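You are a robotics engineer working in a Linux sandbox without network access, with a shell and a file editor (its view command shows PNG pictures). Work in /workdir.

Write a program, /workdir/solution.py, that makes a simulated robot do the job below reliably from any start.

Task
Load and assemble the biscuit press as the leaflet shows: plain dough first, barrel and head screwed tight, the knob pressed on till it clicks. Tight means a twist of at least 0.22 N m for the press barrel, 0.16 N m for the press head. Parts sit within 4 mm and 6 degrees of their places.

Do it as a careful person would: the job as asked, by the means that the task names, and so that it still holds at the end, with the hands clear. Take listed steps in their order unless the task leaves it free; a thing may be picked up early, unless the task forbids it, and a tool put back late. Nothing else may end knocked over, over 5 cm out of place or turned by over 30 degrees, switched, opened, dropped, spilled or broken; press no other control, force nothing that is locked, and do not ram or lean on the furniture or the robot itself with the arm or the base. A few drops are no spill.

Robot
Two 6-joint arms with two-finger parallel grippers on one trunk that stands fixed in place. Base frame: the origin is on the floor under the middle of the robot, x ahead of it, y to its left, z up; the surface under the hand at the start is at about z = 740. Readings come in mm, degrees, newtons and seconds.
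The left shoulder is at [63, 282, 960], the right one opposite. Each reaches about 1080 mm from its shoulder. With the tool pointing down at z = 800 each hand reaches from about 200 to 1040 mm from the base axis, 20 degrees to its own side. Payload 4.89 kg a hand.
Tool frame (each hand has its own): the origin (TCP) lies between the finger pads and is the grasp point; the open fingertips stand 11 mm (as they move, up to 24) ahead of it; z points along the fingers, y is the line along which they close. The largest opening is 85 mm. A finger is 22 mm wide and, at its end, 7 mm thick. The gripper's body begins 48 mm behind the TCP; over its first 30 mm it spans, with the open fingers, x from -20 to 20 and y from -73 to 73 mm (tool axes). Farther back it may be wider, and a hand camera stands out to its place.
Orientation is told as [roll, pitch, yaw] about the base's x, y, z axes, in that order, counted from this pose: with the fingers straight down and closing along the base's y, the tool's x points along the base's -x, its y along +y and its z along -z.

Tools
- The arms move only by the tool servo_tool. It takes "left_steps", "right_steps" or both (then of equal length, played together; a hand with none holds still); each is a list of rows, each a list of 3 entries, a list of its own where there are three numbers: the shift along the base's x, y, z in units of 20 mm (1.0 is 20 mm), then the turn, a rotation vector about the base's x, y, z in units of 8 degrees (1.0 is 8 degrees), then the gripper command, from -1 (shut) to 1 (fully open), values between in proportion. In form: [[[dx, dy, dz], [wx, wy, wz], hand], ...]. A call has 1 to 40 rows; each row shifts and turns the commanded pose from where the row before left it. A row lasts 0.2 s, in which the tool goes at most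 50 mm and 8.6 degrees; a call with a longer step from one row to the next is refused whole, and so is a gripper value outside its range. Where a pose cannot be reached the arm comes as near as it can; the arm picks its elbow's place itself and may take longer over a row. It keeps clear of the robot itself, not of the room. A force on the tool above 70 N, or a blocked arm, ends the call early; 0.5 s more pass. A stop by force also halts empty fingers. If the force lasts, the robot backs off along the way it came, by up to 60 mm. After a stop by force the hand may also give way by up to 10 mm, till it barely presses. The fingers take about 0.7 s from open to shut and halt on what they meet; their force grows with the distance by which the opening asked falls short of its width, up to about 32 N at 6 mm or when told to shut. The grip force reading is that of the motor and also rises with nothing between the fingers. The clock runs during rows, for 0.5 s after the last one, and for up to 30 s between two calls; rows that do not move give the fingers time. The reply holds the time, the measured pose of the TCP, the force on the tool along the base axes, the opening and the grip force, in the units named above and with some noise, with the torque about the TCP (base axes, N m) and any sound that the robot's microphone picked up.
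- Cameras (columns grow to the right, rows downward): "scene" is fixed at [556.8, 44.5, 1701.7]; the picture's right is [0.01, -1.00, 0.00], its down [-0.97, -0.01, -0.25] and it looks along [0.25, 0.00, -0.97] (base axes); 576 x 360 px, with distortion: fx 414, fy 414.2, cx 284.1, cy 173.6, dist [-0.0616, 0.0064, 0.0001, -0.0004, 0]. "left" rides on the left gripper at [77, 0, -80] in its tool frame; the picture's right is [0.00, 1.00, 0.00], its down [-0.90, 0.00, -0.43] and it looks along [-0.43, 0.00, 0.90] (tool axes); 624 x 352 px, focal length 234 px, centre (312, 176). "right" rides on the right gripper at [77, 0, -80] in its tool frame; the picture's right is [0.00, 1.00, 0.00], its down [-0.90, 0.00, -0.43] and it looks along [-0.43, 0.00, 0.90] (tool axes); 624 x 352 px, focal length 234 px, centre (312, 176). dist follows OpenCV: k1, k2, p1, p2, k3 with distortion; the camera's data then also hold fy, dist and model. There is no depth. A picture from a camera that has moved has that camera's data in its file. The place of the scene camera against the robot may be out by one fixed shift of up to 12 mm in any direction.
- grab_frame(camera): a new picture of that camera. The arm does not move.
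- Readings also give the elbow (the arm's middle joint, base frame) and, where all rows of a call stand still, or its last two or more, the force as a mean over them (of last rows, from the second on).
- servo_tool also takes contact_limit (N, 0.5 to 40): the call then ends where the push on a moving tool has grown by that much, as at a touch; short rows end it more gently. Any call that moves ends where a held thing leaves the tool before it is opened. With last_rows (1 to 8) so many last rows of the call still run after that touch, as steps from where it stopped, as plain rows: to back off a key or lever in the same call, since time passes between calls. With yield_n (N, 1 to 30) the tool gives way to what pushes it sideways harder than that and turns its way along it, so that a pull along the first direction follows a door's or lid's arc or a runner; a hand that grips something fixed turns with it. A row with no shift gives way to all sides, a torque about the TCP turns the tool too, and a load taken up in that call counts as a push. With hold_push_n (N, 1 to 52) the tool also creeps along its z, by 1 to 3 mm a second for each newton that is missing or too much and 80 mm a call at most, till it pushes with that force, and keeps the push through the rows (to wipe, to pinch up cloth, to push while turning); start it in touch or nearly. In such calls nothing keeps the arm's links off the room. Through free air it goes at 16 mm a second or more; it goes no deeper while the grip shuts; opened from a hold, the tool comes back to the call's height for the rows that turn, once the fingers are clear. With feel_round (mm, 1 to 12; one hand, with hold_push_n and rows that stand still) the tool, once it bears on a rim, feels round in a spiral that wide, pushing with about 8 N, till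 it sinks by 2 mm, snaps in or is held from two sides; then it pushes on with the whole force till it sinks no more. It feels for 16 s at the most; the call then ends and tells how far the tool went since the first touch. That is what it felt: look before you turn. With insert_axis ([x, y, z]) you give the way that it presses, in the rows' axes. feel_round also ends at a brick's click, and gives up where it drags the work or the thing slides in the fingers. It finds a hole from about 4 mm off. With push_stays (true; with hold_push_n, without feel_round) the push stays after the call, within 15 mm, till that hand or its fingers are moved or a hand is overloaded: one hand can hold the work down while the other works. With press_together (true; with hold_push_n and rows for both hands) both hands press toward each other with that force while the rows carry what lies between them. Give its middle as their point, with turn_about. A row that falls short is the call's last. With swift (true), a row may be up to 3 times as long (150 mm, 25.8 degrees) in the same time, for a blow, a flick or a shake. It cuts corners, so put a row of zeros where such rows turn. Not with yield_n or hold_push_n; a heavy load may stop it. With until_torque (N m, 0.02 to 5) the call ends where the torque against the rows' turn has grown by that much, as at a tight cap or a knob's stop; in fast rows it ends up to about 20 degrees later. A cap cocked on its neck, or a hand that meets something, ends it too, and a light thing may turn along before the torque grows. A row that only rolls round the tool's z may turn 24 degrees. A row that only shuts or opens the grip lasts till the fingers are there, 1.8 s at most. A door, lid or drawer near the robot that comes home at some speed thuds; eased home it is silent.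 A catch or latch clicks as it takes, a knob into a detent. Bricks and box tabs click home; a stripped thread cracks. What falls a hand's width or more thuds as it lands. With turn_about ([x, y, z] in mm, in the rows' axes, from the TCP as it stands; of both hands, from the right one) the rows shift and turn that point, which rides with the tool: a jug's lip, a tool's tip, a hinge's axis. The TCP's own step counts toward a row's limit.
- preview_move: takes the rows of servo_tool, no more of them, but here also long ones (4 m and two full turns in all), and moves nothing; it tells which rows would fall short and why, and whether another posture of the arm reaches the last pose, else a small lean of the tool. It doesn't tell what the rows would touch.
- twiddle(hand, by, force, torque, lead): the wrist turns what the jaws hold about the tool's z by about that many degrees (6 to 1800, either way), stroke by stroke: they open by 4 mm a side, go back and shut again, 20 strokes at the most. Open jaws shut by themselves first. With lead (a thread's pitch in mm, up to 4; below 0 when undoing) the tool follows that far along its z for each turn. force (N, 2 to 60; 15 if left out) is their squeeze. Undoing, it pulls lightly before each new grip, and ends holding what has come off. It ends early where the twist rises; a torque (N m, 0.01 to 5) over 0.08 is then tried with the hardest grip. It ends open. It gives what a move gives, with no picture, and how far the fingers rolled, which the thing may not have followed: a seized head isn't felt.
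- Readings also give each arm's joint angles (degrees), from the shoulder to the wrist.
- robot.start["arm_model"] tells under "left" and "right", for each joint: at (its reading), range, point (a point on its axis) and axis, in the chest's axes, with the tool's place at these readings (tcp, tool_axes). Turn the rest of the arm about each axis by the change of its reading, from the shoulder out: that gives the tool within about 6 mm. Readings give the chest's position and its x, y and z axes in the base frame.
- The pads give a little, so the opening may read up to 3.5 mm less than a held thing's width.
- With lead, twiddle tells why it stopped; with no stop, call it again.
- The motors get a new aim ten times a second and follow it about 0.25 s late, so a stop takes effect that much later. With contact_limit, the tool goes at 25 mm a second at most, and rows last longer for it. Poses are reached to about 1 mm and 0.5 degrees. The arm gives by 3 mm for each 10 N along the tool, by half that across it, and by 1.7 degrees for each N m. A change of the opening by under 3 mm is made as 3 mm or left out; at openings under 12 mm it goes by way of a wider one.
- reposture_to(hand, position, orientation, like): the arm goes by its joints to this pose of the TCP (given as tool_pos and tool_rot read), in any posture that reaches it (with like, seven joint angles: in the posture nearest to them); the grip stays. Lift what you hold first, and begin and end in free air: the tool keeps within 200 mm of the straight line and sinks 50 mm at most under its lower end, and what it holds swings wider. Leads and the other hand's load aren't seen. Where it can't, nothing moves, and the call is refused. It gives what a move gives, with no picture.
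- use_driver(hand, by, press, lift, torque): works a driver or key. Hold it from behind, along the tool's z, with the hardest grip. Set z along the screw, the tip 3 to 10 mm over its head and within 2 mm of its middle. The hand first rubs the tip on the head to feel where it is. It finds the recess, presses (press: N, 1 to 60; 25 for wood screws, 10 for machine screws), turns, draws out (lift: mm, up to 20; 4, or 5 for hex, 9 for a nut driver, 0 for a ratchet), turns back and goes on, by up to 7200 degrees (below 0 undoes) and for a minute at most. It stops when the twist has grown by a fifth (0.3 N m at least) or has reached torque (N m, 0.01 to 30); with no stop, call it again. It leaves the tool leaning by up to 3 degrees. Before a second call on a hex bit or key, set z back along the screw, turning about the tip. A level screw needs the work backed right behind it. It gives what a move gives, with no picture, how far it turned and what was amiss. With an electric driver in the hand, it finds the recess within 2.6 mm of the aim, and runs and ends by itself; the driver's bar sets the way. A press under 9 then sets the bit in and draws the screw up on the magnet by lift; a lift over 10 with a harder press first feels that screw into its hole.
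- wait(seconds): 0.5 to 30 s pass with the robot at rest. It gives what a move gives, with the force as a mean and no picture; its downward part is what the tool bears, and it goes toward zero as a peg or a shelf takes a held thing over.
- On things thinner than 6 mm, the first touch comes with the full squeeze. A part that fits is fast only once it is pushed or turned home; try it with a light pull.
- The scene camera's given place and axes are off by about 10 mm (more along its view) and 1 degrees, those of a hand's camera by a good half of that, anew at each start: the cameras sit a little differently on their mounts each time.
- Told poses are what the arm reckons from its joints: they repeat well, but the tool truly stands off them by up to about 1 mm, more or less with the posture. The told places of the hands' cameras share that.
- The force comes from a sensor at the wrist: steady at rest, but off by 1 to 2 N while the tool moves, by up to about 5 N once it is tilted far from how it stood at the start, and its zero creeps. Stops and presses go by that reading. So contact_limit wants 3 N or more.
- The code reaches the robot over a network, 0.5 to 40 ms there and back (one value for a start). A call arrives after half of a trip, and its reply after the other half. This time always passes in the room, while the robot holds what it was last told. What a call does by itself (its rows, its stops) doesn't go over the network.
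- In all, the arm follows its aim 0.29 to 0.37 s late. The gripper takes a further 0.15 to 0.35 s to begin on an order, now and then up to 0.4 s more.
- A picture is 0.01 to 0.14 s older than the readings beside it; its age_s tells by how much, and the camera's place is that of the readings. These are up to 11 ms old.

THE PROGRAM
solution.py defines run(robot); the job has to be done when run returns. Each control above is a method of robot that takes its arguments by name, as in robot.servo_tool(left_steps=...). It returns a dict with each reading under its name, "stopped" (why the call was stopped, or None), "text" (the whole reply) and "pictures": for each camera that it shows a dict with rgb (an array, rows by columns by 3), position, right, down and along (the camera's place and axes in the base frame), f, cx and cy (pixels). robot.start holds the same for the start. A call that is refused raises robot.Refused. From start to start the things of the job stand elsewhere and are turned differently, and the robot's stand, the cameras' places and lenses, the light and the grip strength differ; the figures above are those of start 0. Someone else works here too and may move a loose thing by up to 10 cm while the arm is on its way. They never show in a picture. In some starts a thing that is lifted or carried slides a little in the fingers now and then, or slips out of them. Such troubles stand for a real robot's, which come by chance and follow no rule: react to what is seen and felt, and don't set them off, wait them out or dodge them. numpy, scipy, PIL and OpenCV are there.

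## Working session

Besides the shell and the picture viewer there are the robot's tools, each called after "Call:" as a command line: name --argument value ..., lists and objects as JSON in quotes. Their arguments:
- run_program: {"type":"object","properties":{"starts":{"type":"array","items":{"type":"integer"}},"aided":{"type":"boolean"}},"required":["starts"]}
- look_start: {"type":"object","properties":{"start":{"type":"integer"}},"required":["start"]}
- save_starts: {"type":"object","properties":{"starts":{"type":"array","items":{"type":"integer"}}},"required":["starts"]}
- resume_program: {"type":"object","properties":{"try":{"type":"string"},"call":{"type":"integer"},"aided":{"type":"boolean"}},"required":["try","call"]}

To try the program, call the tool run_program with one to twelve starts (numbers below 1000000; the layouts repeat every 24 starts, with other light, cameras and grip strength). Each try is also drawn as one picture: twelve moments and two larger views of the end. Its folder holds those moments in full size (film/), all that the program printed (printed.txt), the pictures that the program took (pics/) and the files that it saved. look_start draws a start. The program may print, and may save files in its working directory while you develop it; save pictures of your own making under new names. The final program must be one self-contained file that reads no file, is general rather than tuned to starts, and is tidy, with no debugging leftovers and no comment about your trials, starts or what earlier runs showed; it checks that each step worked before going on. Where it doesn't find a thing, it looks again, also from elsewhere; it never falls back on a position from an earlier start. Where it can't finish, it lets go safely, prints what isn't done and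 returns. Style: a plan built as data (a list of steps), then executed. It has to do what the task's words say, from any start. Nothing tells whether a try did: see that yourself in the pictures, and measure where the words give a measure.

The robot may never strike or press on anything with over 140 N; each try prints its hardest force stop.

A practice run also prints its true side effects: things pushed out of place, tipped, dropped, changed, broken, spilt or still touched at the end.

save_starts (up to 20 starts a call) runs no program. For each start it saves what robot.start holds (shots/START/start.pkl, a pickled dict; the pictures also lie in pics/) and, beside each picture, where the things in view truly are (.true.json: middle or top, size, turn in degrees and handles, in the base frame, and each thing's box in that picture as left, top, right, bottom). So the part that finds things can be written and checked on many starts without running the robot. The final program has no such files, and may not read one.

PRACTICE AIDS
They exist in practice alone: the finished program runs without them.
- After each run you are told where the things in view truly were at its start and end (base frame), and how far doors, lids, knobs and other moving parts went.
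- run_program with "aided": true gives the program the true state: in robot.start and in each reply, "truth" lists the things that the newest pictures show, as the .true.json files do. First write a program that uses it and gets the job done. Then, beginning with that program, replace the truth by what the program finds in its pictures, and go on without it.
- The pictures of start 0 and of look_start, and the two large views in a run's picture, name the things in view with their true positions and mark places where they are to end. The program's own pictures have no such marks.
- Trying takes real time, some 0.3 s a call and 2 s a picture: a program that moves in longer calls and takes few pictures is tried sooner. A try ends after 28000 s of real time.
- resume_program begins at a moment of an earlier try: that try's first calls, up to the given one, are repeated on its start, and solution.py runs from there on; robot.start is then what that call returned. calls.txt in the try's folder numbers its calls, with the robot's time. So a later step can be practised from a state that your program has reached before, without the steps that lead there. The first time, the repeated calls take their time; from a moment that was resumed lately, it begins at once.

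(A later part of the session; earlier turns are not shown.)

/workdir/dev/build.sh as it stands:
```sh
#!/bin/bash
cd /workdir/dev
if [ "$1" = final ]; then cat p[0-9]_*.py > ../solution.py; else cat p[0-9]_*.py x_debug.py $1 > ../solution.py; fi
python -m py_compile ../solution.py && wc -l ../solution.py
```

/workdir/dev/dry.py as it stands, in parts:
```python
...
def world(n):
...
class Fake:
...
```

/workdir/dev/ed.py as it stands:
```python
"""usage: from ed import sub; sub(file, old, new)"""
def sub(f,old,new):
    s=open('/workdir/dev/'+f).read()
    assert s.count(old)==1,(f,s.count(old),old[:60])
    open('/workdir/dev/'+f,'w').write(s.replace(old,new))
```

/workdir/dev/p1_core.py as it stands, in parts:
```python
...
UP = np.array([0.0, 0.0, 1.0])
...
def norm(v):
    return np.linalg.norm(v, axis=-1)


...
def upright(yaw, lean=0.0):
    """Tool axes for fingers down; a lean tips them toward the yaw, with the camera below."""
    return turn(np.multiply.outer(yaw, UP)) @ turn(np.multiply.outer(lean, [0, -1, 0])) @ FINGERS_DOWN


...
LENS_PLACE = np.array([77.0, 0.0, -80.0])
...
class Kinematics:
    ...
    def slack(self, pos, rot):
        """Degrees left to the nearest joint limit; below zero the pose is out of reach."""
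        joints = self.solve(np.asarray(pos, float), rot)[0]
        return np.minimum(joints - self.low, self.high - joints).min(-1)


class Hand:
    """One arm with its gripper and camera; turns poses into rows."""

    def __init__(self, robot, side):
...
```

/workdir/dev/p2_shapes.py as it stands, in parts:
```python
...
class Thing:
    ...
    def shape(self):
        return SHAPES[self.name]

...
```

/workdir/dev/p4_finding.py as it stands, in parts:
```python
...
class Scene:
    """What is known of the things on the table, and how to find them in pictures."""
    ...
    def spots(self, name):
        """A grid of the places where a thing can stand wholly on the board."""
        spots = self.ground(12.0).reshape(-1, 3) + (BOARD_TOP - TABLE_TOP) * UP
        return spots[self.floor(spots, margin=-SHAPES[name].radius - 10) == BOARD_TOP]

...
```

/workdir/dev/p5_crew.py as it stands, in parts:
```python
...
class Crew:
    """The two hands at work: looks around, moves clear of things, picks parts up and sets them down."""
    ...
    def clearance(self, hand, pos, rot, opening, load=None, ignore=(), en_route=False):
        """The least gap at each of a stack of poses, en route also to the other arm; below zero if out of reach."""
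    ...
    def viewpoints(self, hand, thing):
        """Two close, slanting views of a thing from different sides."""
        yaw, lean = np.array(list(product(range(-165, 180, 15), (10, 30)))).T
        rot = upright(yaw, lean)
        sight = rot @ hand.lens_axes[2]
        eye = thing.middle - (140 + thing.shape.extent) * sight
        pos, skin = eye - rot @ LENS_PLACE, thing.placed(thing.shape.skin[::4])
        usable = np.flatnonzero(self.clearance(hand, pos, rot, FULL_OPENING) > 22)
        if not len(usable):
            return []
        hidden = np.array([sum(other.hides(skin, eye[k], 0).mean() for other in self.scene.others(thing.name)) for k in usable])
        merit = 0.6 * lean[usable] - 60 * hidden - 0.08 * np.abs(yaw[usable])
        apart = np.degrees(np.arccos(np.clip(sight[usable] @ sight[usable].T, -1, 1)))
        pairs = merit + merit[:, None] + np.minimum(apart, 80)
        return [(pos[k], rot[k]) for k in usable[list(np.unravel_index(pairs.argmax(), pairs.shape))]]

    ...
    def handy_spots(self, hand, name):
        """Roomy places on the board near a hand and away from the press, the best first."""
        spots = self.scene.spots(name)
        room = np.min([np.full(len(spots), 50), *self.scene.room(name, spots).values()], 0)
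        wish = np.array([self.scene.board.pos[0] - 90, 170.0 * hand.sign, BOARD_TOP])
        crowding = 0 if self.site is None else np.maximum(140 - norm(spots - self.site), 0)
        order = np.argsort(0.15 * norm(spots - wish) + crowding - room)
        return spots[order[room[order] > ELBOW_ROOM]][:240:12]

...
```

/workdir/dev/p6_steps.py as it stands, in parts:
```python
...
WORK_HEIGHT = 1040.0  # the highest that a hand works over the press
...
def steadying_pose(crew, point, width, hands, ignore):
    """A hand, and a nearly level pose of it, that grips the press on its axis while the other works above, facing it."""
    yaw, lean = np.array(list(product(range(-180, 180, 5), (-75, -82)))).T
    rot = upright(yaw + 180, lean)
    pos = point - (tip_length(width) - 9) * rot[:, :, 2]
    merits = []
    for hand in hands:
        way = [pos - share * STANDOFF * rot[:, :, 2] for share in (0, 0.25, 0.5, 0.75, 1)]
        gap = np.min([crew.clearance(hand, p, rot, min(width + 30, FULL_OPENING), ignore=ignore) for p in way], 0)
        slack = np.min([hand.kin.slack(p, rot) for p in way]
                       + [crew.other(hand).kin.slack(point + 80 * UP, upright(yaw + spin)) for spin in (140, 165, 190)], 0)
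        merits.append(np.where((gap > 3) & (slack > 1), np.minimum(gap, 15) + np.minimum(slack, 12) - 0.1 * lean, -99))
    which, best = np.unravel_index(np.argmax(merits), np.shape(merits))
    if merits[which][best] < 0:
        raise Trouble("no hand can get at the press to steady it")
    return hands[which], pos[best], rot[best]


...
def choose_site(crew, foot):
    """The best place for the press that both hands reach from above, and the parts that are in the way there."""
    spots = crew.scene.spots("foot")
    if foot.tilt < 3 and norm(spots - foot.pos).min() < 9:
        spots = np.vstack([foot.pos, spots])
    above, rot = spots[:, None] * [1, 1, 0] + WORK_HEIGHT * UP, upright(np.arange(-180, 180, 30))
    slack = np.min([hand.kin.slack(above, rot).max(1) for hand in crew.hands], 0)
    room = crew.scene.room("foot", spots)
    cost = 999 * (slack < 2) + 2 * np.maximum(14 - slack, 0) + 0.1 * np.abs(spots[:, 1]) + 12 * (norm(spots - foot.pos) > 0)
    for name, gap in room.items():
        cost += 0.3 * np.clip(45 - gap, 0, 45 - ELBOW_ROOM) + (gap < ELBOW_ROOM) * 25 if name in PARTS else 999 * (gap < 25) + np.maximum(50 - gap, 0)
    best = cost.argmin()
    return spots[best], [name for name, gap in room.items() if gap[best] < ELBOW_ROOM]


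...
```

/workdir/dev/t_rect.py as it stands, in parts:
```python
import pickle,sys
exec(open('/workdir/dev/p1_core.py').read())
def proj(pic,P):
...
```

```bash
cd /workdir/dev; python - <<'E'
from ed import sub
sub('p6_steps.py','for spin in (140, 165, 190)]','for spin in range(140, 201, 10)]')
sub('p1_core.py','''        return np.minimum(joints - self.low, self.high - joints).min(-1)
''','''        return np.minimum(joints - self.low, self.high - joints).min(-1)

    def slack_over(self, spots, z):
        """The same with the fingers down, at a height over each of these spots."""
        return self.slack(spots[:, None] * [1, 1, 0] + z * UP, upright(np.array([-90, 0, 90]))).max(1)
''')
sub('p6_steps.py','''    above, rot = spots[:, None] * [1, 1, 0] + WORK_HEIGHT * UP, upright(np.arange(-180, 180, 30))
    slack = np.min([hand.kin.slack(above, rot).max(1) for hand in crew.hands], 0)
''','''    slack = np.min([hand.kin.slack_over(spots, WORK_HEIGHT) for hand in crew.hands], 0)
''')
sub('p5_crew.py','''        order = np.argsort(0.15 * norm(spots - wish) + crowding - room)
''','''        strain = 5 * np.maximum(15 - hand.kin.slack_over(spots, 940), 0)
        order = np.argsort(0.15 * norm(spots - wish) + crowding + strain - room)
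''')
sub('p5_crew.py','''        yaw, lean = np.array(list(product(range(-165, 180, 15), (10, 30)))).T
        rot = upright(yaw, lean)
        sight = rot @ hand.lens_axes[2]
        eye = thing.middle - (140 + thing.shape.extent) * sight
''','''        yaw, lean, back = np.array(list(product(range(-165, 180, 15), (10, 30), (0, 50)))).T
        rot = upright(yaw, lean)
        sight = rot @ hand.lens_axes[2]
        eye = thing.middle - (140 + back[:, None] + thing.shape.extent) * sight
''')
sub('p5_crew.py','merit = 0.6 * lean[usable] - 60 * hidden - 0.08 * np.abs(yaw[usable])','merit = (0.6 * lean - 0.08 * np.abs(yaw) - 0.6 * back)[usable] - 60 * hidden')
E
cat > /tmp/t3.py <<'E'
import sys; sys.path.insert(0,'/workdir/dev')
from dry import *
for n in (25,49):
    st,b,W=world(n); c=Crew(Fake(st)); c.scene=Scene(b); c.scene.things=W; t=W['plain']
    for h in c.hands:
        for lean in (10,30,45,60):
            for back in (0,50,100):
                yaw=np.arange(-165,180,15); rot=upright(yaw,lean+0*yaw); sight=rot@h.lens_axes[2]; eye=t.middle-(140+back+t.shape.extent)*sight; pos=eye-rot@LENS_PLACE
                g=c.clearance(h,pos,rot,85); print(n,h.side,lean,back,(g>22).sum(),g.max().round())
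E
python /tmp/t3.py | grep left
```

```text
25 left 10 0 0 -99.0
25 left 10 50 2 30.0
25 left 10 100 7 30.0
25 left 30 0 0 22.0
25 left 30 50 3 30.0
25 left 30 100 8 30.0
25 left 45 0 0 18.0
25 left 45 50 1 30.0
25 left 45 100 2 30.0
25 left 60 0 0 8.0
25 left 60 50 0 13.0
25 left 60 100 2 30.0
49 left 10 0 0 -99.0
49 left 10 50 4 30.0
49 left 10 100 6 30.0
49 left 30 0 0 4.0
49 left 30 50 1 24.0
49 left 30 100 9 30.0
49 left 45 0 0 3.0
49 left 45 50 1 25.0
49 left 45 100 1 30.0
49 left 60 0 0 8.0
49 left 60 50 0 8.0
49 left 60 100 1 23.0
```

```bash
cd /workdir/dev; sed -i 's/(10, 30), (0, 50))))/(10, 30), (0, 45, 90))))/' p5_crew.py; ./build.sh
```

```text
1760 ../solution.py
```

Call:
run_program --starts '[2,3,7,10]' --aided true

```text
start 2: the program ran to its end; ended at 1516 s after 1037 calls; force stops 0; side effects: none; picture: runs/031_start2/film.png
truly, at the start (base frame, mm): biscuit press foot middle [779.0, -33.0, 765.0], turned -21.0 degrees; star disc middle [854.0, 237.0, 793.0], turned -93.0 degrees; plain dough log middle [669.0, -38.0, 769.0], turned 25.0 degrees; cocoa dough log middle [673.0, -204.0, 769.0], turned -22.0 degrees; press piston middle [772.0, -137.0, 765.0], turned -19.0 degrees; press rod middle [851.0, 167.0, 813.0], turned -93.0 degrees; press barrel middle [768.0, 121.0, 802.0], turned -93.0 degrees; press head middle [907.0, 3.0, 765.0], turned -141.0 degrees; press knob middle [811.0, -246.0, 764.0], turned 17.0 degrees; green prep board middle [805.0, 49.0, 746.0], turned -93.0 degrees; beech holder middle [853.0, 207.0, 772.0], turned -93.0 degrees
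truly, at the end (base frame, mm): biscuit press foot middle [777.0, -4.0, 765.0], turned -37.0 degrees; press rod middle [660.0, 144.0, 757.0], turned -89.0 degrees; press barrel middle [777.0, -4.0, 820.0], turned 31.0 degrees; press head middle [777.0, -4.0, 874.0], turned 55.0 degrees; press knob middle [811.0, -246.0, 764.0], turned 17.0 degrees
done: stand the foot within reach
done: lay the disc in the foot
done: screw the barrel on
barrel tightened with 0.42 N m
done: tighten the barrel
done: load the plain dough
done: load the cocoa dough
done: put the piston in
done: screw the head on
head tightened with 0.28 N m
done: tighten the head
put the rod in: the rod does not go in
put the rod in: the rod is no longer where it was seen
put the rod in: the rod is no longer where it was seen
put the rod in: the rod is not in sight
put the rod in: the rod is not in sight
NOT DONE: put the rod in
NOT DONE: press the knob on

start 3: the program ran to its end; ended at 1616 s after 1152 calls; force stops 0; side effects: press cocoa broken; picture: runs/031_start3/film.png
truly, at the start (base frame, mm): biscuit press foot middle [844.0, -47.0, 765.0], turned -91.0 degrees; star disc middle [887.0, 182.0, 793.0], turned -91.0 degrees; plain dough log middle [965.0, -69.0, 769.0], turned -92.0 degrees; cocoa dough log middle [726.0, 6.0, 769.0], turned -122.0 degrees; press piston middle [753.0, -92.0, 765.0], turned 93.0 degrees; press rod middle [886.0, 112.0, 813.0], turned -91.0 degrees; press barrel middle [805.0, 63.0, 802.0], turned -91.0 degrees; press head middle [974.0, 7.0, 765.0], turned -55.0 degrees; press knob middle [910.0, -285.0, 764.0], turned -25.0 degrees; door lever middle [539.0, 622.0, 1021.0], turned to -0.0 degrees (shut 0.0, open 40.0);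 beech holder middle [887.0, 152.0, 772.0], turned -91.0 degrees
truly, at the end (base frame, mm): biscuit press foot middle [749.0, 1.0, 765.0], turned -90.0 degrees; press rod middle [756.0, 173.0, 757.0], turned -120.0 degrees; press barrel middle [749.0, 1.0, 820.0], turned 49.0 degrees; press head middle [749.0, 1.0, 874.0], turned 141.0 degrees; press knob middle [911.0, -285.0, 764.0], turned -25.0 degrees; door lever middle [539.0, 622.0, 1021.0], turned to -0.0 degrees (shut 0.0, open 40.0); door middle [250.0, 622.0, 999.0], turned to 0.0 degrees (shut 0.0, open 100.0)
truly, parts that move: door lever turns from 0 (shut) to 40 (open) degrees: -0 at the start, -0 to -0 on the way, -0 at the end; door turns from 0 (shut) to 100 (open) degrees: 0 at the start, 0 to 0 on the way, 0 at the end
done: stand the foot within reach
done: lay the disc in the foot
done: screw the barrel on
barrel tightened with 0.39 N m
done: tighten the barrel
done: load the plain dough
done: load the cocoa dough
done: put the piston in
done: screw the head on
head tightened with 0.29 N m
done: tighten the head
put the rod in: the rod does not go in
put the rod in: the rod is no longer where it was seen
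put the rod in: there is no way to take the rod
put the rod in: the rod is not between the fingers
put the rod in: the rod is not in sight
NOT DONE: put the rod in
NOT DONE: press the knob on

start 7: the program ran to its end; ended at 971 s after 659 calls; force stops 0; side effects: press plain broken; picture: runs/031_start7/film.png
truly, at the start (base frame, mm): biscuit press foot middle [868.0, 98.0, 765.0], turned 103.0 degrees; star disc middle [848.0, 348.0, 793.0], turned -89.0 degrees; plain dough log middle [751.0, 384.0, 769.0], turned 31.0 degrees; cocoa dough log middle [690.0, -31.0, 769.0], turned -4.0 degrees; press piston middle [676.0, 102.0, 765.0], turned -158.0 degrees; press rod middle [849.0, 278.0, 813.0], turned -89.0 degrees; press barrel middle [770.0, 227.0, 802.0], turned -89.0 degrees; press head middle [677.0, 191.0, 765.0], turned 58.0 degrees; press knob middle [850.0, -87.0, 764.0], turned -45.0 degrees; door lever middle [489.0, 772.0, 1021.0], turned to -0.0 degrees (shut 0.0, open 40.0); beech holder middle [849.0, 318.0, 772.0], turned -89.0 degrees; green prep board middle [811.0, 158.0, 746.0], turned -89.0 degrees
truly, at the end (base frame, mm): biscuit press foot middle [781.0, -1.0, 765.0], turned 98.0 degrees; press rod middle [781.0, -2.0, 907.0], turned -88.0 degrees; press barrel middle [781.0, -1.0, 820.0], turned 46.0 degrees; press head middle [781.0, -1.0, 874.0], turned -146.0 degrees; press knob middle [781.0, -1.0, 963.0], turned 71.0 degrees
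truly, parts that move: door lever turns from 0 (shut) to 40 (open) degrees: -0 at the start, -0 to -0 on the way, -0 at the end; door turns from 0 (shut) to 100 (open) degrees: 0 at the start, 0 to 0 on the way, 0 at the end
done: stand the foot within reach
done: lay the disc in the foot
done: screw the barrel on
barrel tightened with 0.36 N m
done: tighten the barrel
done: load the plain dough
done: load the cocoa dough
done: put the piston in
done: screw the head on
head tightened with 0.30 N m
done: tighten the head
done: put the rod in
done: press the knob on

start 10: the program ran to its end; ended at 1390 s after 956 calls; force stops 0; side effects: press cocoa broken; picture: runs/031_start10/film.png
truly, at the start (base frame, mm): biscuit press foot middle [861.0, 6.0, 765.0], turned 106.0 degrees; star disc middle [846.0, 224.0, 793.0], turned -90.0 degrees; plain dough log middle [690.0, -93.0, 769.0], turned -15.0 degrees; cocoa dough log middle [710.0, 30.0, 769.0], turned 179.0 degrees; press piston middle [758.0, -149.0, 765.0], turned 167.0 degrees; press rod middle [846.0, 154.0, 813.0], turned -90.0 degrees; press barrel middle [766.0, 105.0, 802.0], turned -90.0 degrees; press head middle [936.0, -195.0, 765.0], turned -87.0 degrees; press knob middle [864.0, -202.0, 764.0], turned 1.0 degrees; beech holder middle [846.0, 194.0, 772.0], turned -90.0 degrees; green prep board middle [805.0, 34.0, 746.0], turned -90.0 degrees
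truly, at the end (base frame, mm): biscuit press foot middle [780.0, -18.0, 765.0], turned 104.0 degrees; press rod middle [671.0, 171.0, 757.0], turned -86.0 degrees; press barrel middle [780.0, -18.0, 820.0], turned 45.0 degrees; press head middle [780.0, -18.0, 874.0], turned 109.0 degrees; press knob middle [865.0, -202.0, 764.0], turned 1.0 degrees; door lever middle [489.0, 672.0, 1021.0], turned to -0.0 degrees (shut 0.0, open 40.0)
truly, parts that move: door lever turns from 0 (shut) to 40 (open) degrees: -0 at the start, -0 to -0 on the way, -0 at the end; door turns from 0 (shut) to 100 (open) degrees: 0 at the start, 0 to 0 on the way, 0 at the end
done: stand the foot within reach
done: lay the disc in the foot
screw the barrel on: the barrel is not between the fingers
done: screw the barrel on
barrel tightened with 0.35 N m
done: tighten the barrel
done: load the plain dough
done: load the cocoa dough
done: put the piston in
done: screw the head on
head tightened with 0.29 N m
done: tighten the head
put the rod in: the rod does not go in
put the rod in: the rod is no longer where it was seen
put the rod in: the rod is no longer where it was seen
put the rod in: the rod is no longer where it was seen
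put the rod in: the rod is no longer where it was seen
NOT DONE: put the rod in
NOT DONE: press the knob on
```

```bash
cd /workdir; for s in 2 3 10; do echo "=== $s"; awk '/== end tighten the head/{f=1} f' runs/031_start$s/log.txt | cut -c1-230 | head -34 | grep -v "^\S* \S* *truth moved" | head -26; done
```

```text
=== 2
[529 t780] == end tighten the head True cpu 0s
[536 t789] search rod [70] 2 [851.0, 167.0, 813.0] err [-0.2, 0.2, -0.0] tilt 0.6/0 m=0.73 0.6s
[536 t789] pick rod left [850.8, 166.64, 867.49] yaw 0 slant 1 lean 0.0 open 26.0 cost 1.85
[542 t798]     l 9 [0.05, -0.19, -35.31] {'contact_limit': 5} [851.8, 167.1, 868.2] F [0.2, -0.5, 1.6] T 0.01 w 25.8 0.1  []
[554 t807]   load rod pic 73 seen-exp [-1.52, -0.1, -2.37] [0.03, -5.32, -0.0] true-exp [0.32, -0.63, -0.01] 0 col [(38, 97)]
[555 t809] picked w 9.9 in hand [0.03, -0.0, 110.0] [-0.0, 0.0, -1.0]
[559 t813]   load rod pic 74 seen-exp [0.11, -0.03, 0.93] [0.01, 0.2, -0.0] true-exp [0.31, 0.01, -0.11] 1 col [(58, 73)]
[559 t813]   press pic 74 l [777.47, -3.63] shift [0.45, -0.13] err [0.5, 0.4, 0.5] tilt 0.0/0
[567 t821]     l 21 [0.0, 0.0, -40.48] {'contact_limit': 3} [773.0, -3.9, 996.0] F [0.4, -0.3, 1.4] T 0.02 w 9.9 45.5 in row 7 (left hand): the force on the tool changed by as much as w []
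[569 t824]     l 16 [0.0, 0.0, -31.88] {'contact_limit': 3} [773.0, -3.9, 996.0] F [0.6, -0.2, 1.6] T 0.01 w 9.9 44.3 in row 3 (left hand): the force on the tool changed by as much as w []
[581 t835]     l 21 [0.0, 0.0, -40.98] {'contact_limit': 3} [773.2, -4.0, 995.9] F [-0.3, 0.3, 2.0] T 0.02 w 9.9 44.6 in row 7 (left hand): the force on the tool changed by as much as w []
[583 t837]     l 16 [0.0, 0.0, -31.78] {'contact_limit': 3} [773.1, -4.0, 995.9] F [0.1, 0.0, 1.9] T 0.01 w 9.9 44.6 in row 3 (left hand): the force on the tool changed by as much as w []
[588 t843]     l 21 [0.0, 0.0, -40.38] {'contact_limit': 3} [772.6, -2.8, 996.0] F [0.2, -0.4, 1.5] T 0.02 w 9.9 44.4 in row 7 (left hand): the force on the tool changed by as much as w []
[590 t845]     l 16 [0.0, 0.0, -31.88] {'contact_limit': 3} [772.5, -2.8, 996.0] F [0.3, -0.3, 1.6] T 0.03 w 9.9 43.8 in row 3 (left hand): the force on the tool changed by as much as w []
[602 t856]     l 21 [0.0, 0.0, -40.88] {'contact_limit': 3} [771.9, -4.0, 995.9] F [-0.4, 0.1, 1.2] T 0.02 w 9.9 44.7 in row 6 (left hand): the force on the tool changed by as much as w []
[604 t858]     l 16 [0.0, 0.0, -31.78] {'contact_limit': 3} [771.9, -4.0, 995.9] F [-0.2, 0.2, 1.2] T 0.03 w 9.9 44.8 in row 3 (left hand): the force on the tool changed by as much as w []
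[613 t867]     l 21 [0.0, 0.0, -40.38] {'contact_limit': 3} [774.3, -2.7, 996.2] F [0.5, -0.3, 0.7] T 0.02 w 9.9 45.2 in row 7 (left hand): the force on the tool changed by as much as w []
[615 t869]     l 17 [0.0, 0.0, -32.08] {'contact_limit': 3} [774.2, -2.7, 996.1] F [0.5, -0.3, 0.9] T 0.01 w 9.9 44.8 in row 3 (left hand): the force on the tool changed by as much as w []
[619 t874]     l 21 [0.0, 0.0, -41.08] {'contact_limit': 3} [771.4, -4.1, 996.0] F [0.0, -0.2, 0.7] T 0.02 w 9.9 45.2 in row 7 (left hand): the force on the tool changed by as much as w []
[631 t885]     l 21 [0.0, 0.0, -40.78] {'contact_limit': 3} [773.9, -4.6, 995.9] F [-0.1, -0.7, 1.2] T 0.01 w 9.9 44.4 in row 7 (left hand): the force on the tool changed by as much as w []
[633 t888]     l 16 [0.0, 0.0, -31.78] {'contact_limit': 3} [773.8, -4.6, 995.9] F [-0.1, -0.5, 1.4] T 0.02 w 9.9 44.4 in row 3 (left hand): the force on the tool changed by as much as w []
[635 t890] !! TROUBLE <run_path>.Trouble: the rod does not go in
[642 t899]   load rod pic 75 seen-exp [-1.76, -0.05, -2.63] [0.03, -6.02, -0.0] true-exp [-1.24, -0.02, -3.47] 6 col [(47, 99)]
[645 t903]     l 7 [0.0, 0.0, -13.24] {'contact_limit': 3} [707.0, 169.7, 861.8] F [-0.5, -0.6, 1.2] T 0.02 w 9.9 45.3 in row 7 (left hand): the force on the tool changed by as much as w []
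[647 t905]     l 1 [0.0, 0.0, -1.64] {'contact_limit': 3} [707.0, 169.6, 861.8] F [-0.6, -0.5, 3.8] T 0.01 w 9.9 45.3  []
[649 t908] set down rod [711.31, 169.49, 748.63] 0.09
=== 3
[585 t840] == end tighten the head True cpu 0s
[593 t850] search rod [71] 2 [886.0, 112.0, 813.0] err [0.3, -0.2, 0.0] tilt 0.2/0 m=0.79 0.6s
[593 t850] pick rod left [886.33, 111.99, 867.5] yaw 0 slant 0 lean 0.0 open 26.0 cost 1.41
[599 t858]     l 9 [-0.57, -0.05, -35.5] {'contact_limit': 5} [886.3, 112.1, 868.5] F [0.2, -0.1, 1.2] T 0.01 w 26.0 0.0  []
[605 t863]   load rod pic 74 seen-exp [-1.23, 0.04, -2.74] [-0.14, -5.52, -0.0] true-exp [0.52, 0.36, -0.0] 0 col [(31, 96)]
[606 t865] picked w 10.0 in hand [0.08, -0.0, 109.9] [0.0, 0.0, -1.0]
[611 t871]   load rod pic 75 seen-exp [0.22, 0.03, 0.38] [-0.05, -0.44, -0.0] true-exp [0.59, 0.28, 0.1] 0 col [(67, 79)]
[611 t871]   press pic 75 l [749.09, 0.31] shift [0.54, -0.24] err [0.1, -0.7, 0.5] tilt 0.0/0
[614 t875]     l 20 [0.0, 0.0, -39.98] {'contact_limit': 3} [745.8, 0.0, 996.1] F [0.3, 0.2, 1.5] T 0.02 w 10.0 43.2 in row 7 (left hand): the force on the tool changed by as much as w []
[616 t877]     l 17 [0.0, 0.0, -32.18] {'contact_limit': 3} [745.7, 0.0, 996.1] F [1.0, 0.4, 1.6] T 0.02 w 10.0 43.0 in row 3 (left hand): the force on the tool changed by as much as w []
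[628 t888]     l 20 [0.0, 0.0, -39.88] {'contact_limit': 3} [746.2, 0.4, 996.3] F [0.4, 0.6, 1.4] T 0.02 w 10.0 42.9 in row 6 (left hand): the force on the tool changed by as much as w []
[630 t890]     l 17 [0.0, 0.0, -32.38] {'contact_limit': 3} [746.0, 0.4, 996.3] F [0.4, -0.1, 2.0] T 0.02 w 10.0 42.9 in row 3 (left hand): the force on the tool changed by as much as w []
[635 t896]     l 21 [0.0, 0.0, -40.28] {'contact_limit': 3} [745.3, 0.7, 996.1] F [0.3, 0.1, 1.7] T 0.02 w 10.0 43.2 in row 7 (left hand): the force on the tool changed by as much as w []
[637 t898]     l 17 [0.0, 0.0, -32.18] {'contact_limit': 3} [745.2, 0.7, 996.1] F [0.5, 0.2, 1.8] T 0.02 w 10.0 42.8 in row 3 (left hand): the force on the tool changed by as much as w []
[641 t903]     l 20 [0.0, 0.0, -39.68] {'contact_limit': 3} [745.2, -0.5, 996.2] F [0.5, 0.3, 1.5] T 0.0 w 10.0 43.3 in row 6 (left hand): the force on the tool changed by as much as w []
[643 t905]     l 17 [0.0, 0.0, -32.28] {'contact_limit': 3} [745.2, -0.5, 996.2] F [0.5, 0.3, 1.6] T 0.01 w 10.0 43.1 in row 3 (left hand): the force on the tool changed by as much as w []
[647 t910]     l 20 [0.0, 0.0, -39.88] {'contact_limit': 3} [746.6, 1.2, 996.3] F [0.0, 0.0, 1.8] T 0.02 w 10.0 42.9 in row 6 (left hand): the force on the tool changed by as much as w []
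[649 t912]     l 17 [0.0, 0.0, -32.38] {'contact_limit': 3} [746.5, 1.2, 996.3] F [0.4, 0.3, 1.5] T 0.01 w 10.0 43.1 in row 3 (left hand): the force on the tool changed by as much as w []
[653 t916]     l 20 [0.0, 0.0, -39.28] {'contact_limit': 3} [744.4, -0.1, 996.0] F [0.2, 0.1, 1.7] T 0.02 w 10.0 43.1 in row 6 (left hand): the force on the tool changed by as much as w []
[664 t927]     l 21 [0.0, 0.0, -40.38] {'contact_limit': 3} [746.0, -1.2, 996.3] F [0.7, 0.1, 1.6] T 0.03 w 10.0 42.4 in row 6 (left hand): the force on the tool changed by as much as w []
[666 t929]     l 17 [0.0, 0.0, -32.38] {'contact_limit': 3} [745.9, -1.2, 996.3] F [0.7, -0.1, 2.0] T 0.03 w 10.0 42.7 in row 3 (left hand): the force on the tool changed by as much as w []
[668 t932] !! TROUBLE <run_path>.Trouble: the rod does not go in
[675 t941]   load rod pic 76 seen-exp [-1.52, 0.04, -2.42] [-0.04, -5.45, -0.0] true-exp [-0.98, 0.54, -3.26] 5 col [(49, 100)]
[678 t945]     l 7 [0.0, 0.0, -12.97] {'contact_limit': 3} [757.2, 168.9, 861.7] F [0.1, 0.5, 1.3] T 0.0 w 10.0 43.0 in row 7 (left hand): the force on the tool changed by as much as w []
[680 t947]     l 1 [0.0, 0.0, -1.87] {'contact_limit': 3} [757.2, 168.8, 861.7] F [0.7, -0.2, 0.8] T 0.01 w 10.0 42.5 in row 1 (left hand): the force on the tool changed by as much as w []
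[683 t951] set down rod [760.86, 169.29, 748.76] 0.25
=== 10
[594 t877] == end tighten the head True cpu 0s
[601 t887] search rod [79] 2 [846.0, 155.0, 813.0] err [0.3, 0.7, -0.0] tilt 0.5/0 m=0.69 0.7s
[601 t887] pick rod left [846.53, 154.29, 867.49] yaw 0 slant 0 lean 0.0 open 26.0 cost 1.7
[607 t896]     l 9 [-0.04, -0.45, -35.61] {'contact_limit': 5} [846.0, 154.5, 866.7] F [0.3, 0.2, 0.7] T 0.01 w 26.5 0.0  []
[619 t906]   load rod pic 82 seen-exp [-1.88, 0.03, -2.05] [0.1, -4.67, -0.0] true-exp [-0.04, 0.3, -0.0] 0 col [(33, 95)]
[620 t908] picked w 10.1 in hand [0.9, -0.0, 109.31] [-0.0, 0.0, -1.0]
[624 t912]   load rod pic 83 seen-exp [-0.11, -0.07, 0.21] [0.15, -0.57, -0.0] true-exp [0.15, 0.15, 0.29] 0 col [(52, 69)]
[624 t912]   press pic 83 l [780.62, -17.53] shift [1.03, 0.23] err [0.6, 0.5, 0.5] tilt 0.0/0
[634 t922]     l 21 [0.0, 0.0, -40.04] {'contact_limit': 3} [778.7, -16.9, 995.9] F [0.6, -0.1, 1.0] T 0.01 w 10.1 32.7 in row 6 (left hand): the force on the tool changed by as much as w []
[636 t924]     l 17 [0.0, 0.0, -33.34] {'contact_limit': 3} [778.7, -16.8, 995.8] F [0.4, 0.0, 0.8] T 0.0 w 10.1 33.3 in row 3 (left hand): the force on the tool changed by as much as w []
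[648 t936]     l 21 [0.0, 0.0, -40.34] {'contact_limit': 3} [779.7, -16.2, 996.0] F [0.1, 0.0, 1.3] T -0.01 w 10.1 33.2 in row 6 (left hand): the force on the tool changed by as much as w []
[650 t938]     l 17 [0.0, 0.0, -33.44] {'contact_limit': 3} [779.6, -16.2, 996.0] F [0.3, 0.2, 1.5] T 0.0 w 10.1 32.7 in row 3 (left hand): the force on the tool changed by as much as w []
[659 t947]     l 20 [0.0, 0.0, -39.74] {'contact_limit': 3} [778.4, -16.6, 995.7] F [0.3, 0.0, 1.1] T -0.01 w 10.1 32.8 in row 6 (left hand): the force on the tool changed by as much as w []
[661 t949]     l 17 [0.0, 0.0, -33.24] {'contact_limit': 3} [778.3, -16.6, 995.7] F [0.4, 0.3, 1.3] T 0.0 w 10.1 32.6 in row 3 (left hand): the force on the tool changed by as much as w []
[665 t954]     l 20 [0.0, 0.0, -39.64] {'contact_limit': 3} [778.5, -17.4, 995.9] F [0.5, 0.1, 1.0] T -0.01 w 10.1 32.9 in row 6 (left hand): the force on the tool changed by as much as w []
[667 t956]     l 17 [0.0, 0.0, -33.34] {'contact_limit': 3} [778.4, -17.4, 995.9] F [0.4, -0.1, 1.2] T -0.02 w 10.1 32.9 in row 3 (left hand): the force on the tool changed by as much as w []
[679 t967]     l 20 [0.0, 0.0, -39.64] {'contact_limit': 3} [780.1, -16.3, 996.0] F [0.2, -0.1, 0.9] T 0.0 w 10.1 32.2 in row 5 (left hand): the force on the tool changed by as much as w []
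[681 t969]     l 17 [0.0, 0.0, -33.44] {'contact_limit': 3} [780.0, -16.3, 996.0] F [0.0, -0.1, 1.0] T 0.0 w 10.1 32.8 in row 3 (left hand): the force on the tool changed by as much as w []
[685 t974]     l 21 [0.0, 0.0, -40.44] {'contact_limit': 3} [777.2, -16.9, 995.5] F [-0.2, 0.4, 1.4] T 0.0 w 10.1 32.9 in row 6 (left hand): the force on the tool changed by as much as w []
[687 t976]     l 17 [0.0, 0.0, -32.94] {'contact_limit': 3} [777.1, -16.9, 995.5] F [0.0, 0.4, 1.6] T 0.0 w 10.1 32.9 in row 3 (left hand): the force on the tool changed by as much as w []
[691 t981]     l 20 [0.0, 0.0, -39.84] {'contact_limit': 3} [780.1, -18.3, 995.9] F [0.0, 0.0, 1.0] T -0.01 w 10.1 32.6 in row 6 (left hand): the force on the tool changed by as much as w []
[693 t983]     l 17 [0.0, 0.0, -33.34] {'contact_limit': 3} [780.0, -18.3, 995.9] F [0.0, 0.0, 1.5] T 0.0 w 10.1 32.9 in row 3 (left hand): the force on the tool changed by as much as w []
[695 t986] !! TROUBLE <run_path>.Trouble: the rod does not go in
[702 t995]   load rod pic 84 seen-exp [-1.54, 0.12, -2.63] [0.0, -4.98, -0.01] true-exp [-1.94, -0.26, -1.46] 5 col [(47, 97)]
[705 t999]     l 7 [0.0, 0.0, -12.49] {'contact_limit': 3} [717.8, 174.4, 861.6] F [0.4, -0.1, 1.0] T -0.01 w 10.1 33.0 in row 7 (left hand): the force on the tool changed by as much as w []
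[707 t1002]     l 2 [0.0, 0.0, -3.09] {'contact_limit': 3} [717.7, 174.4, 861.6] F [0.4, 0.0, 1.3] T 0.0 w 10.1 32.9 in row 2 (left hand): the force on the tool changed by as much as w []
```

```bash
cd /workdir; awk '/== end tighten the barrel/{f=1} f' runs/031_start7/log.txt | cut -c1-230 
```

```text
[296 t450] == end tighten the barrel True cpu 0s
[304 t463] search plain [44] 2 [751.0, 384.0, 770.0] err [0.4, -0.2, 0.5] tilt 0.0/0 m=1.02 0.4s
[304 t463] pick plain left [751.36, 383.8, 792.56] yaw 0 slant 0 lean 0.0 open 56.6 cost 1.03
[310 t471]     l 9 [0.64, -0.17, -35.84] {'contact_limit': 5} [751.4, 384.5, 793.1] F [-0.5, 0.1, 1.0] T 0.02 w 57.1 0.1  []
[322 t484]     l 1 [0.0, 0.0, 0.0] {} [751.0, 383.8, 792.0] F [-0.6, 0.1, 0.2] T 0.01 w 33.1 0.7 in row 1 (left hand): the held thing left the tool; the commanded p []
[325 t486]   load plain pic 47 seen-exp [-1.89, 0.02, 2.12] [-0.0, -2.14, -0.0] true-exp [-0.38, 0.14, 0.5] 0 col [(82, 87)]
[326 t488] picked w 33.1 in hand [0.36, -0.0, 40.0] [0.0, 0.0, -1.0]
[330 t494]   load plain pic 48 seen-exp [-2.17, -0.04, 2.69] [0.01, -2.48, 0.0] true-exp [-0.25, 0.29, 0.5] 0 col [(56, 58)]
[330 t494]   press pic 48 l [775.55, -2.4] shift [-0.18, 1.03] err [0.5, -0.4, 0.5] tilt 0.0/0
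[340 t505]     l 9 [0.0, 0.0, -16.78] {'contact_limit': 3} [775.5, -2.8, 896.2] F [-0.7, 0.0, -0.1] T 0.04 w 33.1 1.2  []
[346 t512]   truth moved plain dough log [776.0, -3.0, 917.0] [775.0, -3.0, 788.0] 0
[346 t512]   press pic 49 l [775.17, -2.16] shift [-0.38, 0.24] err [0.2, -0.2, 0.5] tilt 0.0/0
[346 t512] tint pic 49 (40, 100) True [0.25, 0.19, 0.1] 0.2 57
[346 t512] == end load the plain dough True cpu 1s
[356 t529] search cocoa [50] 2 [690.0, -31.0, 770.0] err [0.1, -0.0, 0.5] tilt 0.0/0 m=0.78 0.7s
[356 t529] pick cocoa right [690.07, -31.05, 792.56] yaw 0 slant 0 lean 0.0 open 56.6 cost 1.03
[362 t538]     r 9 [-0.3, 0.07, -35.84] {'contact_limit': 5} [688.7, -30.6, 792.5] F [-0.1, -0.1, 0.3] T 0.01 w 56.3 0.0  []
[373 t550]     r 1 [0.0, 0.0, 0.0] {} [688.4, -31.0, 792.2] F [-0.3, -0.3, 0.0] T -0.02 w 36.8 0.2 in row 1 (right hand): the held thing left the tool; the commanded  []
[377 t554]   load cocoa pic 53 seen-exp [-3.13, 0.07, 2.7] [-0.01, -3.95, -0.0] true-exp [-1.79, -0.09, 0.49] 0 col [(72, 82)]
[378 t556] picked w 33.1 in hand [0.13, 0.0, 40.7] [0.0, -0.0, -1.0]
[382 t560]   load cocoa pic 54 seen-exp [-3.23, 0.03, 2.67] [-0.0, -4.09, -0.0] true-exp [-1.9, -0.48, -0.21] 0 col [(51, 55)]
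[382 t560]   press pic 54 r [774.88, -2.43] shift [-0.29, -0.27] err [-0.1, -0.4, 0.5] tilt 0.0/0
[392 t570]     r 9 [0.0, 0.0, -17.0] {'contact_limit': 3} [774.8, -2.5, 897.8] F [-1.7, 0.3, 0.3] T 0.02 w 33.1 2.8  []
[398 t576]   truth moved plain dough log [775.0, -3.0, 788.0] [779.0, -2.0, 788.0] 0
[398 t576]   truth moved cocoa dough log [777.0, -3.0, 917.0] [778.0, -3.0, 823.0] 0
[398 t576]   press pic 55 r [776.74, -1.88] shift [1.86, 0.55] err [-2.3, 0.1, 0.5] tilt 0.0/0
[398 t576] tint pic 55 (-10, 40) True [0.06, 0.03, 0.03] 0.18 6
[398 t576] == end load the cocoa dough True cpu 2s
[409 t595] search piston [56] 2 [677.0, 101.0, 765.0] err [0.8, -0.5, 0.0] tilt 0.0/0 m=0.79 0.9s
[409 t595] pick piston left [676.84, 101.49, 792.24] yaw 0 slant 0 lean 0.0 open 38.0 cost 0.91
[415 t604]     l 9 [-0.32, 0.12, -35.96] {'contact_limit': 5} [676.9, 101.2, 792.7] F [-1.1, -0.2, 1.3] T 0.03 w 38.0 0.0  []
[427 t614]   load piston pic 59 seen-exp [-0.43, 0.0, 0.96] [0.04, -0.97, -0.0] true-exp [0.54, 0.25, 0.11] 0 col [(84, 86)]
[428 t616] picked w 22.0 in hand [-0.51, -0.0, 40.2] [-0.0, 0.0, -1.0]
[432 t621]   load piston pic 60 seen-exp [-0.19, 0.02, 0.87] [0.02, -0.32, -0.0] true-exp [0.1, -0.17, 0.71] 0 col [(44, 45)]
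[432 t621]   press pic 60 l [779.29, -2.26] shift [2.55, -0.38] err [0.3, -0.3, 0.5] tilt 0.0/0
[442 t632]     l 8 [0.0, 0.0, -14.94] {'contact_limit': 3} [778.5, -2.4, 898.8] F [-1.1, 0.3, 0.2] T 0.01 w 22.0 32.9  []
[448 t642]     l 15 [0.0, 0.0, -29.8] {'contact_limit': 3} [780.1, -3.0, 889.8] F [-1.0, 0.0, 1.2] T 0.0 w 0.0 26.6 in row 15 (left hand): the force on the tool changed by as much as  []
[450 t644]     l 3 [0.0, 0.0, -4.4] {'contact_limit': 3} [779.9, -3.0, 890.2] F [-0.8, 0.3, 1.6] T 0.01 w 0.0 26.5 in row 3 (left hand): the force on the tool changed by as much as w []
[452 t646] touch piston 0.3
[452 t646] == end put the piston in True cpu 2s
[456 t653]   truth moved press piston [776.0, -2.0, 912.0] [778.0, -2.0, 853.0] 0
[459 t658] search head [61] 2 [677.0, 191.0, 765.0] err [0.5, -0.4, 0.0] tilt 0.0/0 m=0.75 0.9s
[459 t658] pick head left [677.47, 190.58, 774.11] yaw 0 slant 0 lean 0.0 open 75.6 cost 1.35
[465 t667]     l 10 [-0.64, 0.06, -36.49] {'contact_limit': 5} [676.1, 190.6, 774.4] F [-1.0, 0.1, 1.2] T 0.02 w 76.0 0.0  []
[471 t673]   load head pic 64 seen-exp [-0.87, -0.02, 0.85] [-0.03, 0.12, 0.0] true-exp [-0.15, 0.2, -0.0] 0 col [(97, 113)]
[472 t675] picked w 59.7 in hand [-0.48, -0.0, 21.51] [-0.0, 0.0, -1.0]
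[476 t680]   load head pic 65 seen-exp [-1.11, -0.1, 1.38] [0.02, 0.47, -0.0] true-exp [0.36, 0.3, 0.49] 0 col [(79, 95)]
[476 t680]   press pic 65 l [780.2, -1.78] shift [0.9, 0.48] err [1.2, 0.2, 0.5] tilt 0.0/0
[493 t698]     l 10 [0.0, 0.0, -9.42] {'contact_limit': 4} [780.3, -1.9, 889.8] F [-1.6, 0.0, 0.7] T 0.01 w 59.7 32.5 in row 8 (left hand): the force on the tool changed by as much as w []
[495 t700]     l 4 [0.0, 0.0, -3.82] {'contact_limit': 4} [780.3, -1.9, 889.8] F [-1.0, -0.3, 1.6] T 0.01 w 59.7 32.7 in row 4 (left hand): the force on the tool changed by as much as w []
[497 t703]     l 4 [0.0, 0.0, 0.0] {'hold_push_n': 12.0} [780.3, -1.9, 889.7] F [-2.9, 0.5, 11.4] T 0.01 w 59.7 32.8  []
[498 t710]     l 32 [0.0, 0.0, 0.0] {'hold_push_n': 12.0, 'until_torque': 0.15} [781.9, -1.3, 887.4] F [2.8, 0.9, 10.8] T 0.04 w 59.7 32.3  []
[503 t720]     l 4 [0.0, 0.0, 0.0] {'hold_push_n': 12.0} [780.5, -1.6, 885.2] F [-4.0, 1.4, 12.6] T -0.02 w 59.2 32.7  []
[504 t728]     l 32 [0.0, 0.0, 0.0] {'hold_push_n': 12.0, 'until_torque': 0.15} [780.6, -1.9, 882.3] F [-3.5, 1.2, 11.5] T 0.04 w 59.2 31.7  []
[509 t738]     l 4 [0.0, 0.0, 0.0] {'hold_push_n': 12.0} [780.9, -1.5, 879.8] F [-4.0, 1.2, 13.2] T 0.01 w 59.7 33.1  []
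[510 t744]     l 32 [0.0, 0.0, 0.0] {'hold_push_n': 12.0, 'until_torque': 0.15} [781.1, -1.5, 877.3] F [0.0, 0.6, 11.6] T 0.05 w 59.7 32.7  []
[515 t754]     l 4 [0.0, 0.0, 0.0] {'hold_push_n': 12.0} [780.5, -1.4, 874.2] F [-3.1, 1.0, 11.8] T 0.0 w 60.0 31.8  []
[516 t758]     l 32 [0.0, 0.0, 0.0] {'hold_push_n': 12.0, 'until_torque': 0.15} [780.8, -1.5, 873.1] F [-1.4, -0.4, 1.8] T -0.03 w 60.0 32.8 in row 13 (left hand): the torque grew by the amount asked; the com []
[518 t760] == end screw the head on True cpu 2s
[518 t760] steady right [784.87, -12.67, 833.15] 110 75 [4.0, 66.0, 48.0, 68.0, 22.0, 42.0]
[522 t765]   truth moved press head [779.0, -2.0, 912.0] [780.0, -2.0, 874.0] 0
[522 t765]   press pic 66 l [780.85, -1.94] shift [0.05, -0.44] err [0.9, 0.1, 0.5] tilt 0.0/0
[523 t769]     l 15 [-0.45, -0.44, -59.72] {'contact_limit': 5} [781.4, -1.5, 882.8] F [-0.9, -0.3, 1.1] T 0.01 w 76.0 0.0  []
[529 t776] steady right [784.92, -13.11, 833.15] 110 75 [4.0, 66.0, 48.0, 68.0, 22.0, 42.0]
[534 t788]     r 12 [-14.78, 41.49, -10.75] {'contact_limit': 5} [785.3, -11.6, 833.7] F [2.0, -2.2, 1.7] T 0.09 w 78.9 0.1  []
[547 t802]     l 3 [0.0, 0.0, 0.0] {} [781.2, -2.2, 882.5] F [0.3, -0.7, -0.2] T 0.22 w 59.7 32.5  []
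[548 t804]     l 3 [0.0, 0.0, 0.0] {} [781.2, -2.2, 882.5] F [-0.3, -0.3, -0.1] T 0.29 w 59.7 32.5  []
[555 t818] == end tighten the head True cpu 0s
[562 t830] search rod [67] 2 [850.0, 278.0, 813.0] err [0.5, 0.1, 0.0] tilt 0.5/0 m=0.69 0.6s
[562 t830] pick rod left [849.91, 277.93, 867.5] yaw 0 slant 0 lean 0.0 open 26.0 cost 1.68
[568 t839]     l 10 [-0.18, -0.67, -36.1] {'contact_limit': 5} [849.6, 277.6, 867.9] F [-1.0, 0.2, 0.9] T 0.03 w 26.1 0.1  []
[575 t845]   load rod pic 70 seen-exp [-0.76, 0.03, -0.96] [0.05, -2.52, -0.0] true-exp [0.36, -0.14, -0.0] 0 col [(37, 96)]
[576 t847] picked w 9.9 in hand [-0.58, -0.0, 108.7] [-0.0, 0.0, -1.0]
[580 t852]   load rod pic 71 seen-exp [0.31, -0.09, -0.53] [0.07, -0.66, -0.0] true-exp [-0.31, 0.42, 0.3] 0 col [(62, 74)]
[580 t852]   press pic 71 l [781.61, -1.66] shift [0.75, 0.28] err [0.6, -0.7, 0.5] tilt 0.0/0
[584 t860]     l 21 [0.0, 0.0, -40.43] {'contact_limit': 3} [780.5, -1.8, 961.1] F [-1.0, -0.1, 2.5] T 0.03 w 9.9 33.0  []
[590 t867]   truth moved press rod [781.0, -1.0, 972.0] [781.0, -1.0, 907.0] 0
[590 t867]   press pic 72 l [781.08, -1.07] shift [-0.53, 0.59] err [0.1, -0.1, 0.5] tilt 0.0/0
[590 t867] == end put the rod in True cpu 2s
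[603 t889] search knob [73] 2 [849.0, -88.0, 764.0] err [-0.9, -0.5, 0.5] tilt 0.0/0 m=0.78 0.8s
[603 t889] pick knob right [849.11, -87.55, 780.15] yaw 0 slant 0 lean 0.0 open 51.7 cost 1.04
[610 t899]     r 10 [0.25, 0.07, -36.05] {'contact_limit': 5} [849.0, -87.1, 780.2] F [0.1, -0.4, -0.1] T 0.01 w 51.9 0.1  []
[614 t903]   load knob pic 76 seen-exp [1.65, 0.07, -2.57] [-0.0, -2.99, 0.0] true-exp [-0.94, -0.55, -0.5] 1 col [(90, 100)]
[615 t905] picked w 36.0 in hand [0.05, 0.0, 28.31] [-0.0, -0.0, -1.0]
[615 t905] steady left [774.76, 12.5, 917.98] -65 75 [6.0, 55.0, 88.0, 205.0, 34.0, 156.0]
[619 t910]   load knob pic 77 seen-exp [1.35, 0.12, -1.96] [-0.01, -1.71, 0.0] true-exp [-0.36, 0.52, -0.1] 1 col [(88, 100)]
[619 t910]   press pic 77 r [781.42, -1.35] shift [0.34, -0.28] err [0.4, -0.3, 0.5] tilt 0.0/0
[633 t927]     r 8 [0.0, 0.0, -14.53] {'contact_limit': 3} [781.7, -1.4, 980.7] F [0.0, 0.0, -0.2] T 0.0 w 36.0 32.7  []
[633 t927] steady left [775.1, 12.22, 917.98] -65 75 [6.0, 55.0, 88.0, 205.0, 34.0, 156.0]
[637 t938]     l 12 [19.2, -39.38, -11.72] {'contact_limit': 5} [775.8, 11.7, 917.5] F [0.5, -0.6, 2.1] T 0.04 w 39.7 0.0  []
[649 t950]     l 1 [0.0, 0.0, 2.0] {} [775.3, 12.1, 930.7] F [2.1, 2.3, -17.5] T 0.02 w 9.9 32.5  ['heard: snap']
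[655 t959] == end press the knob on True cpu 2s
```

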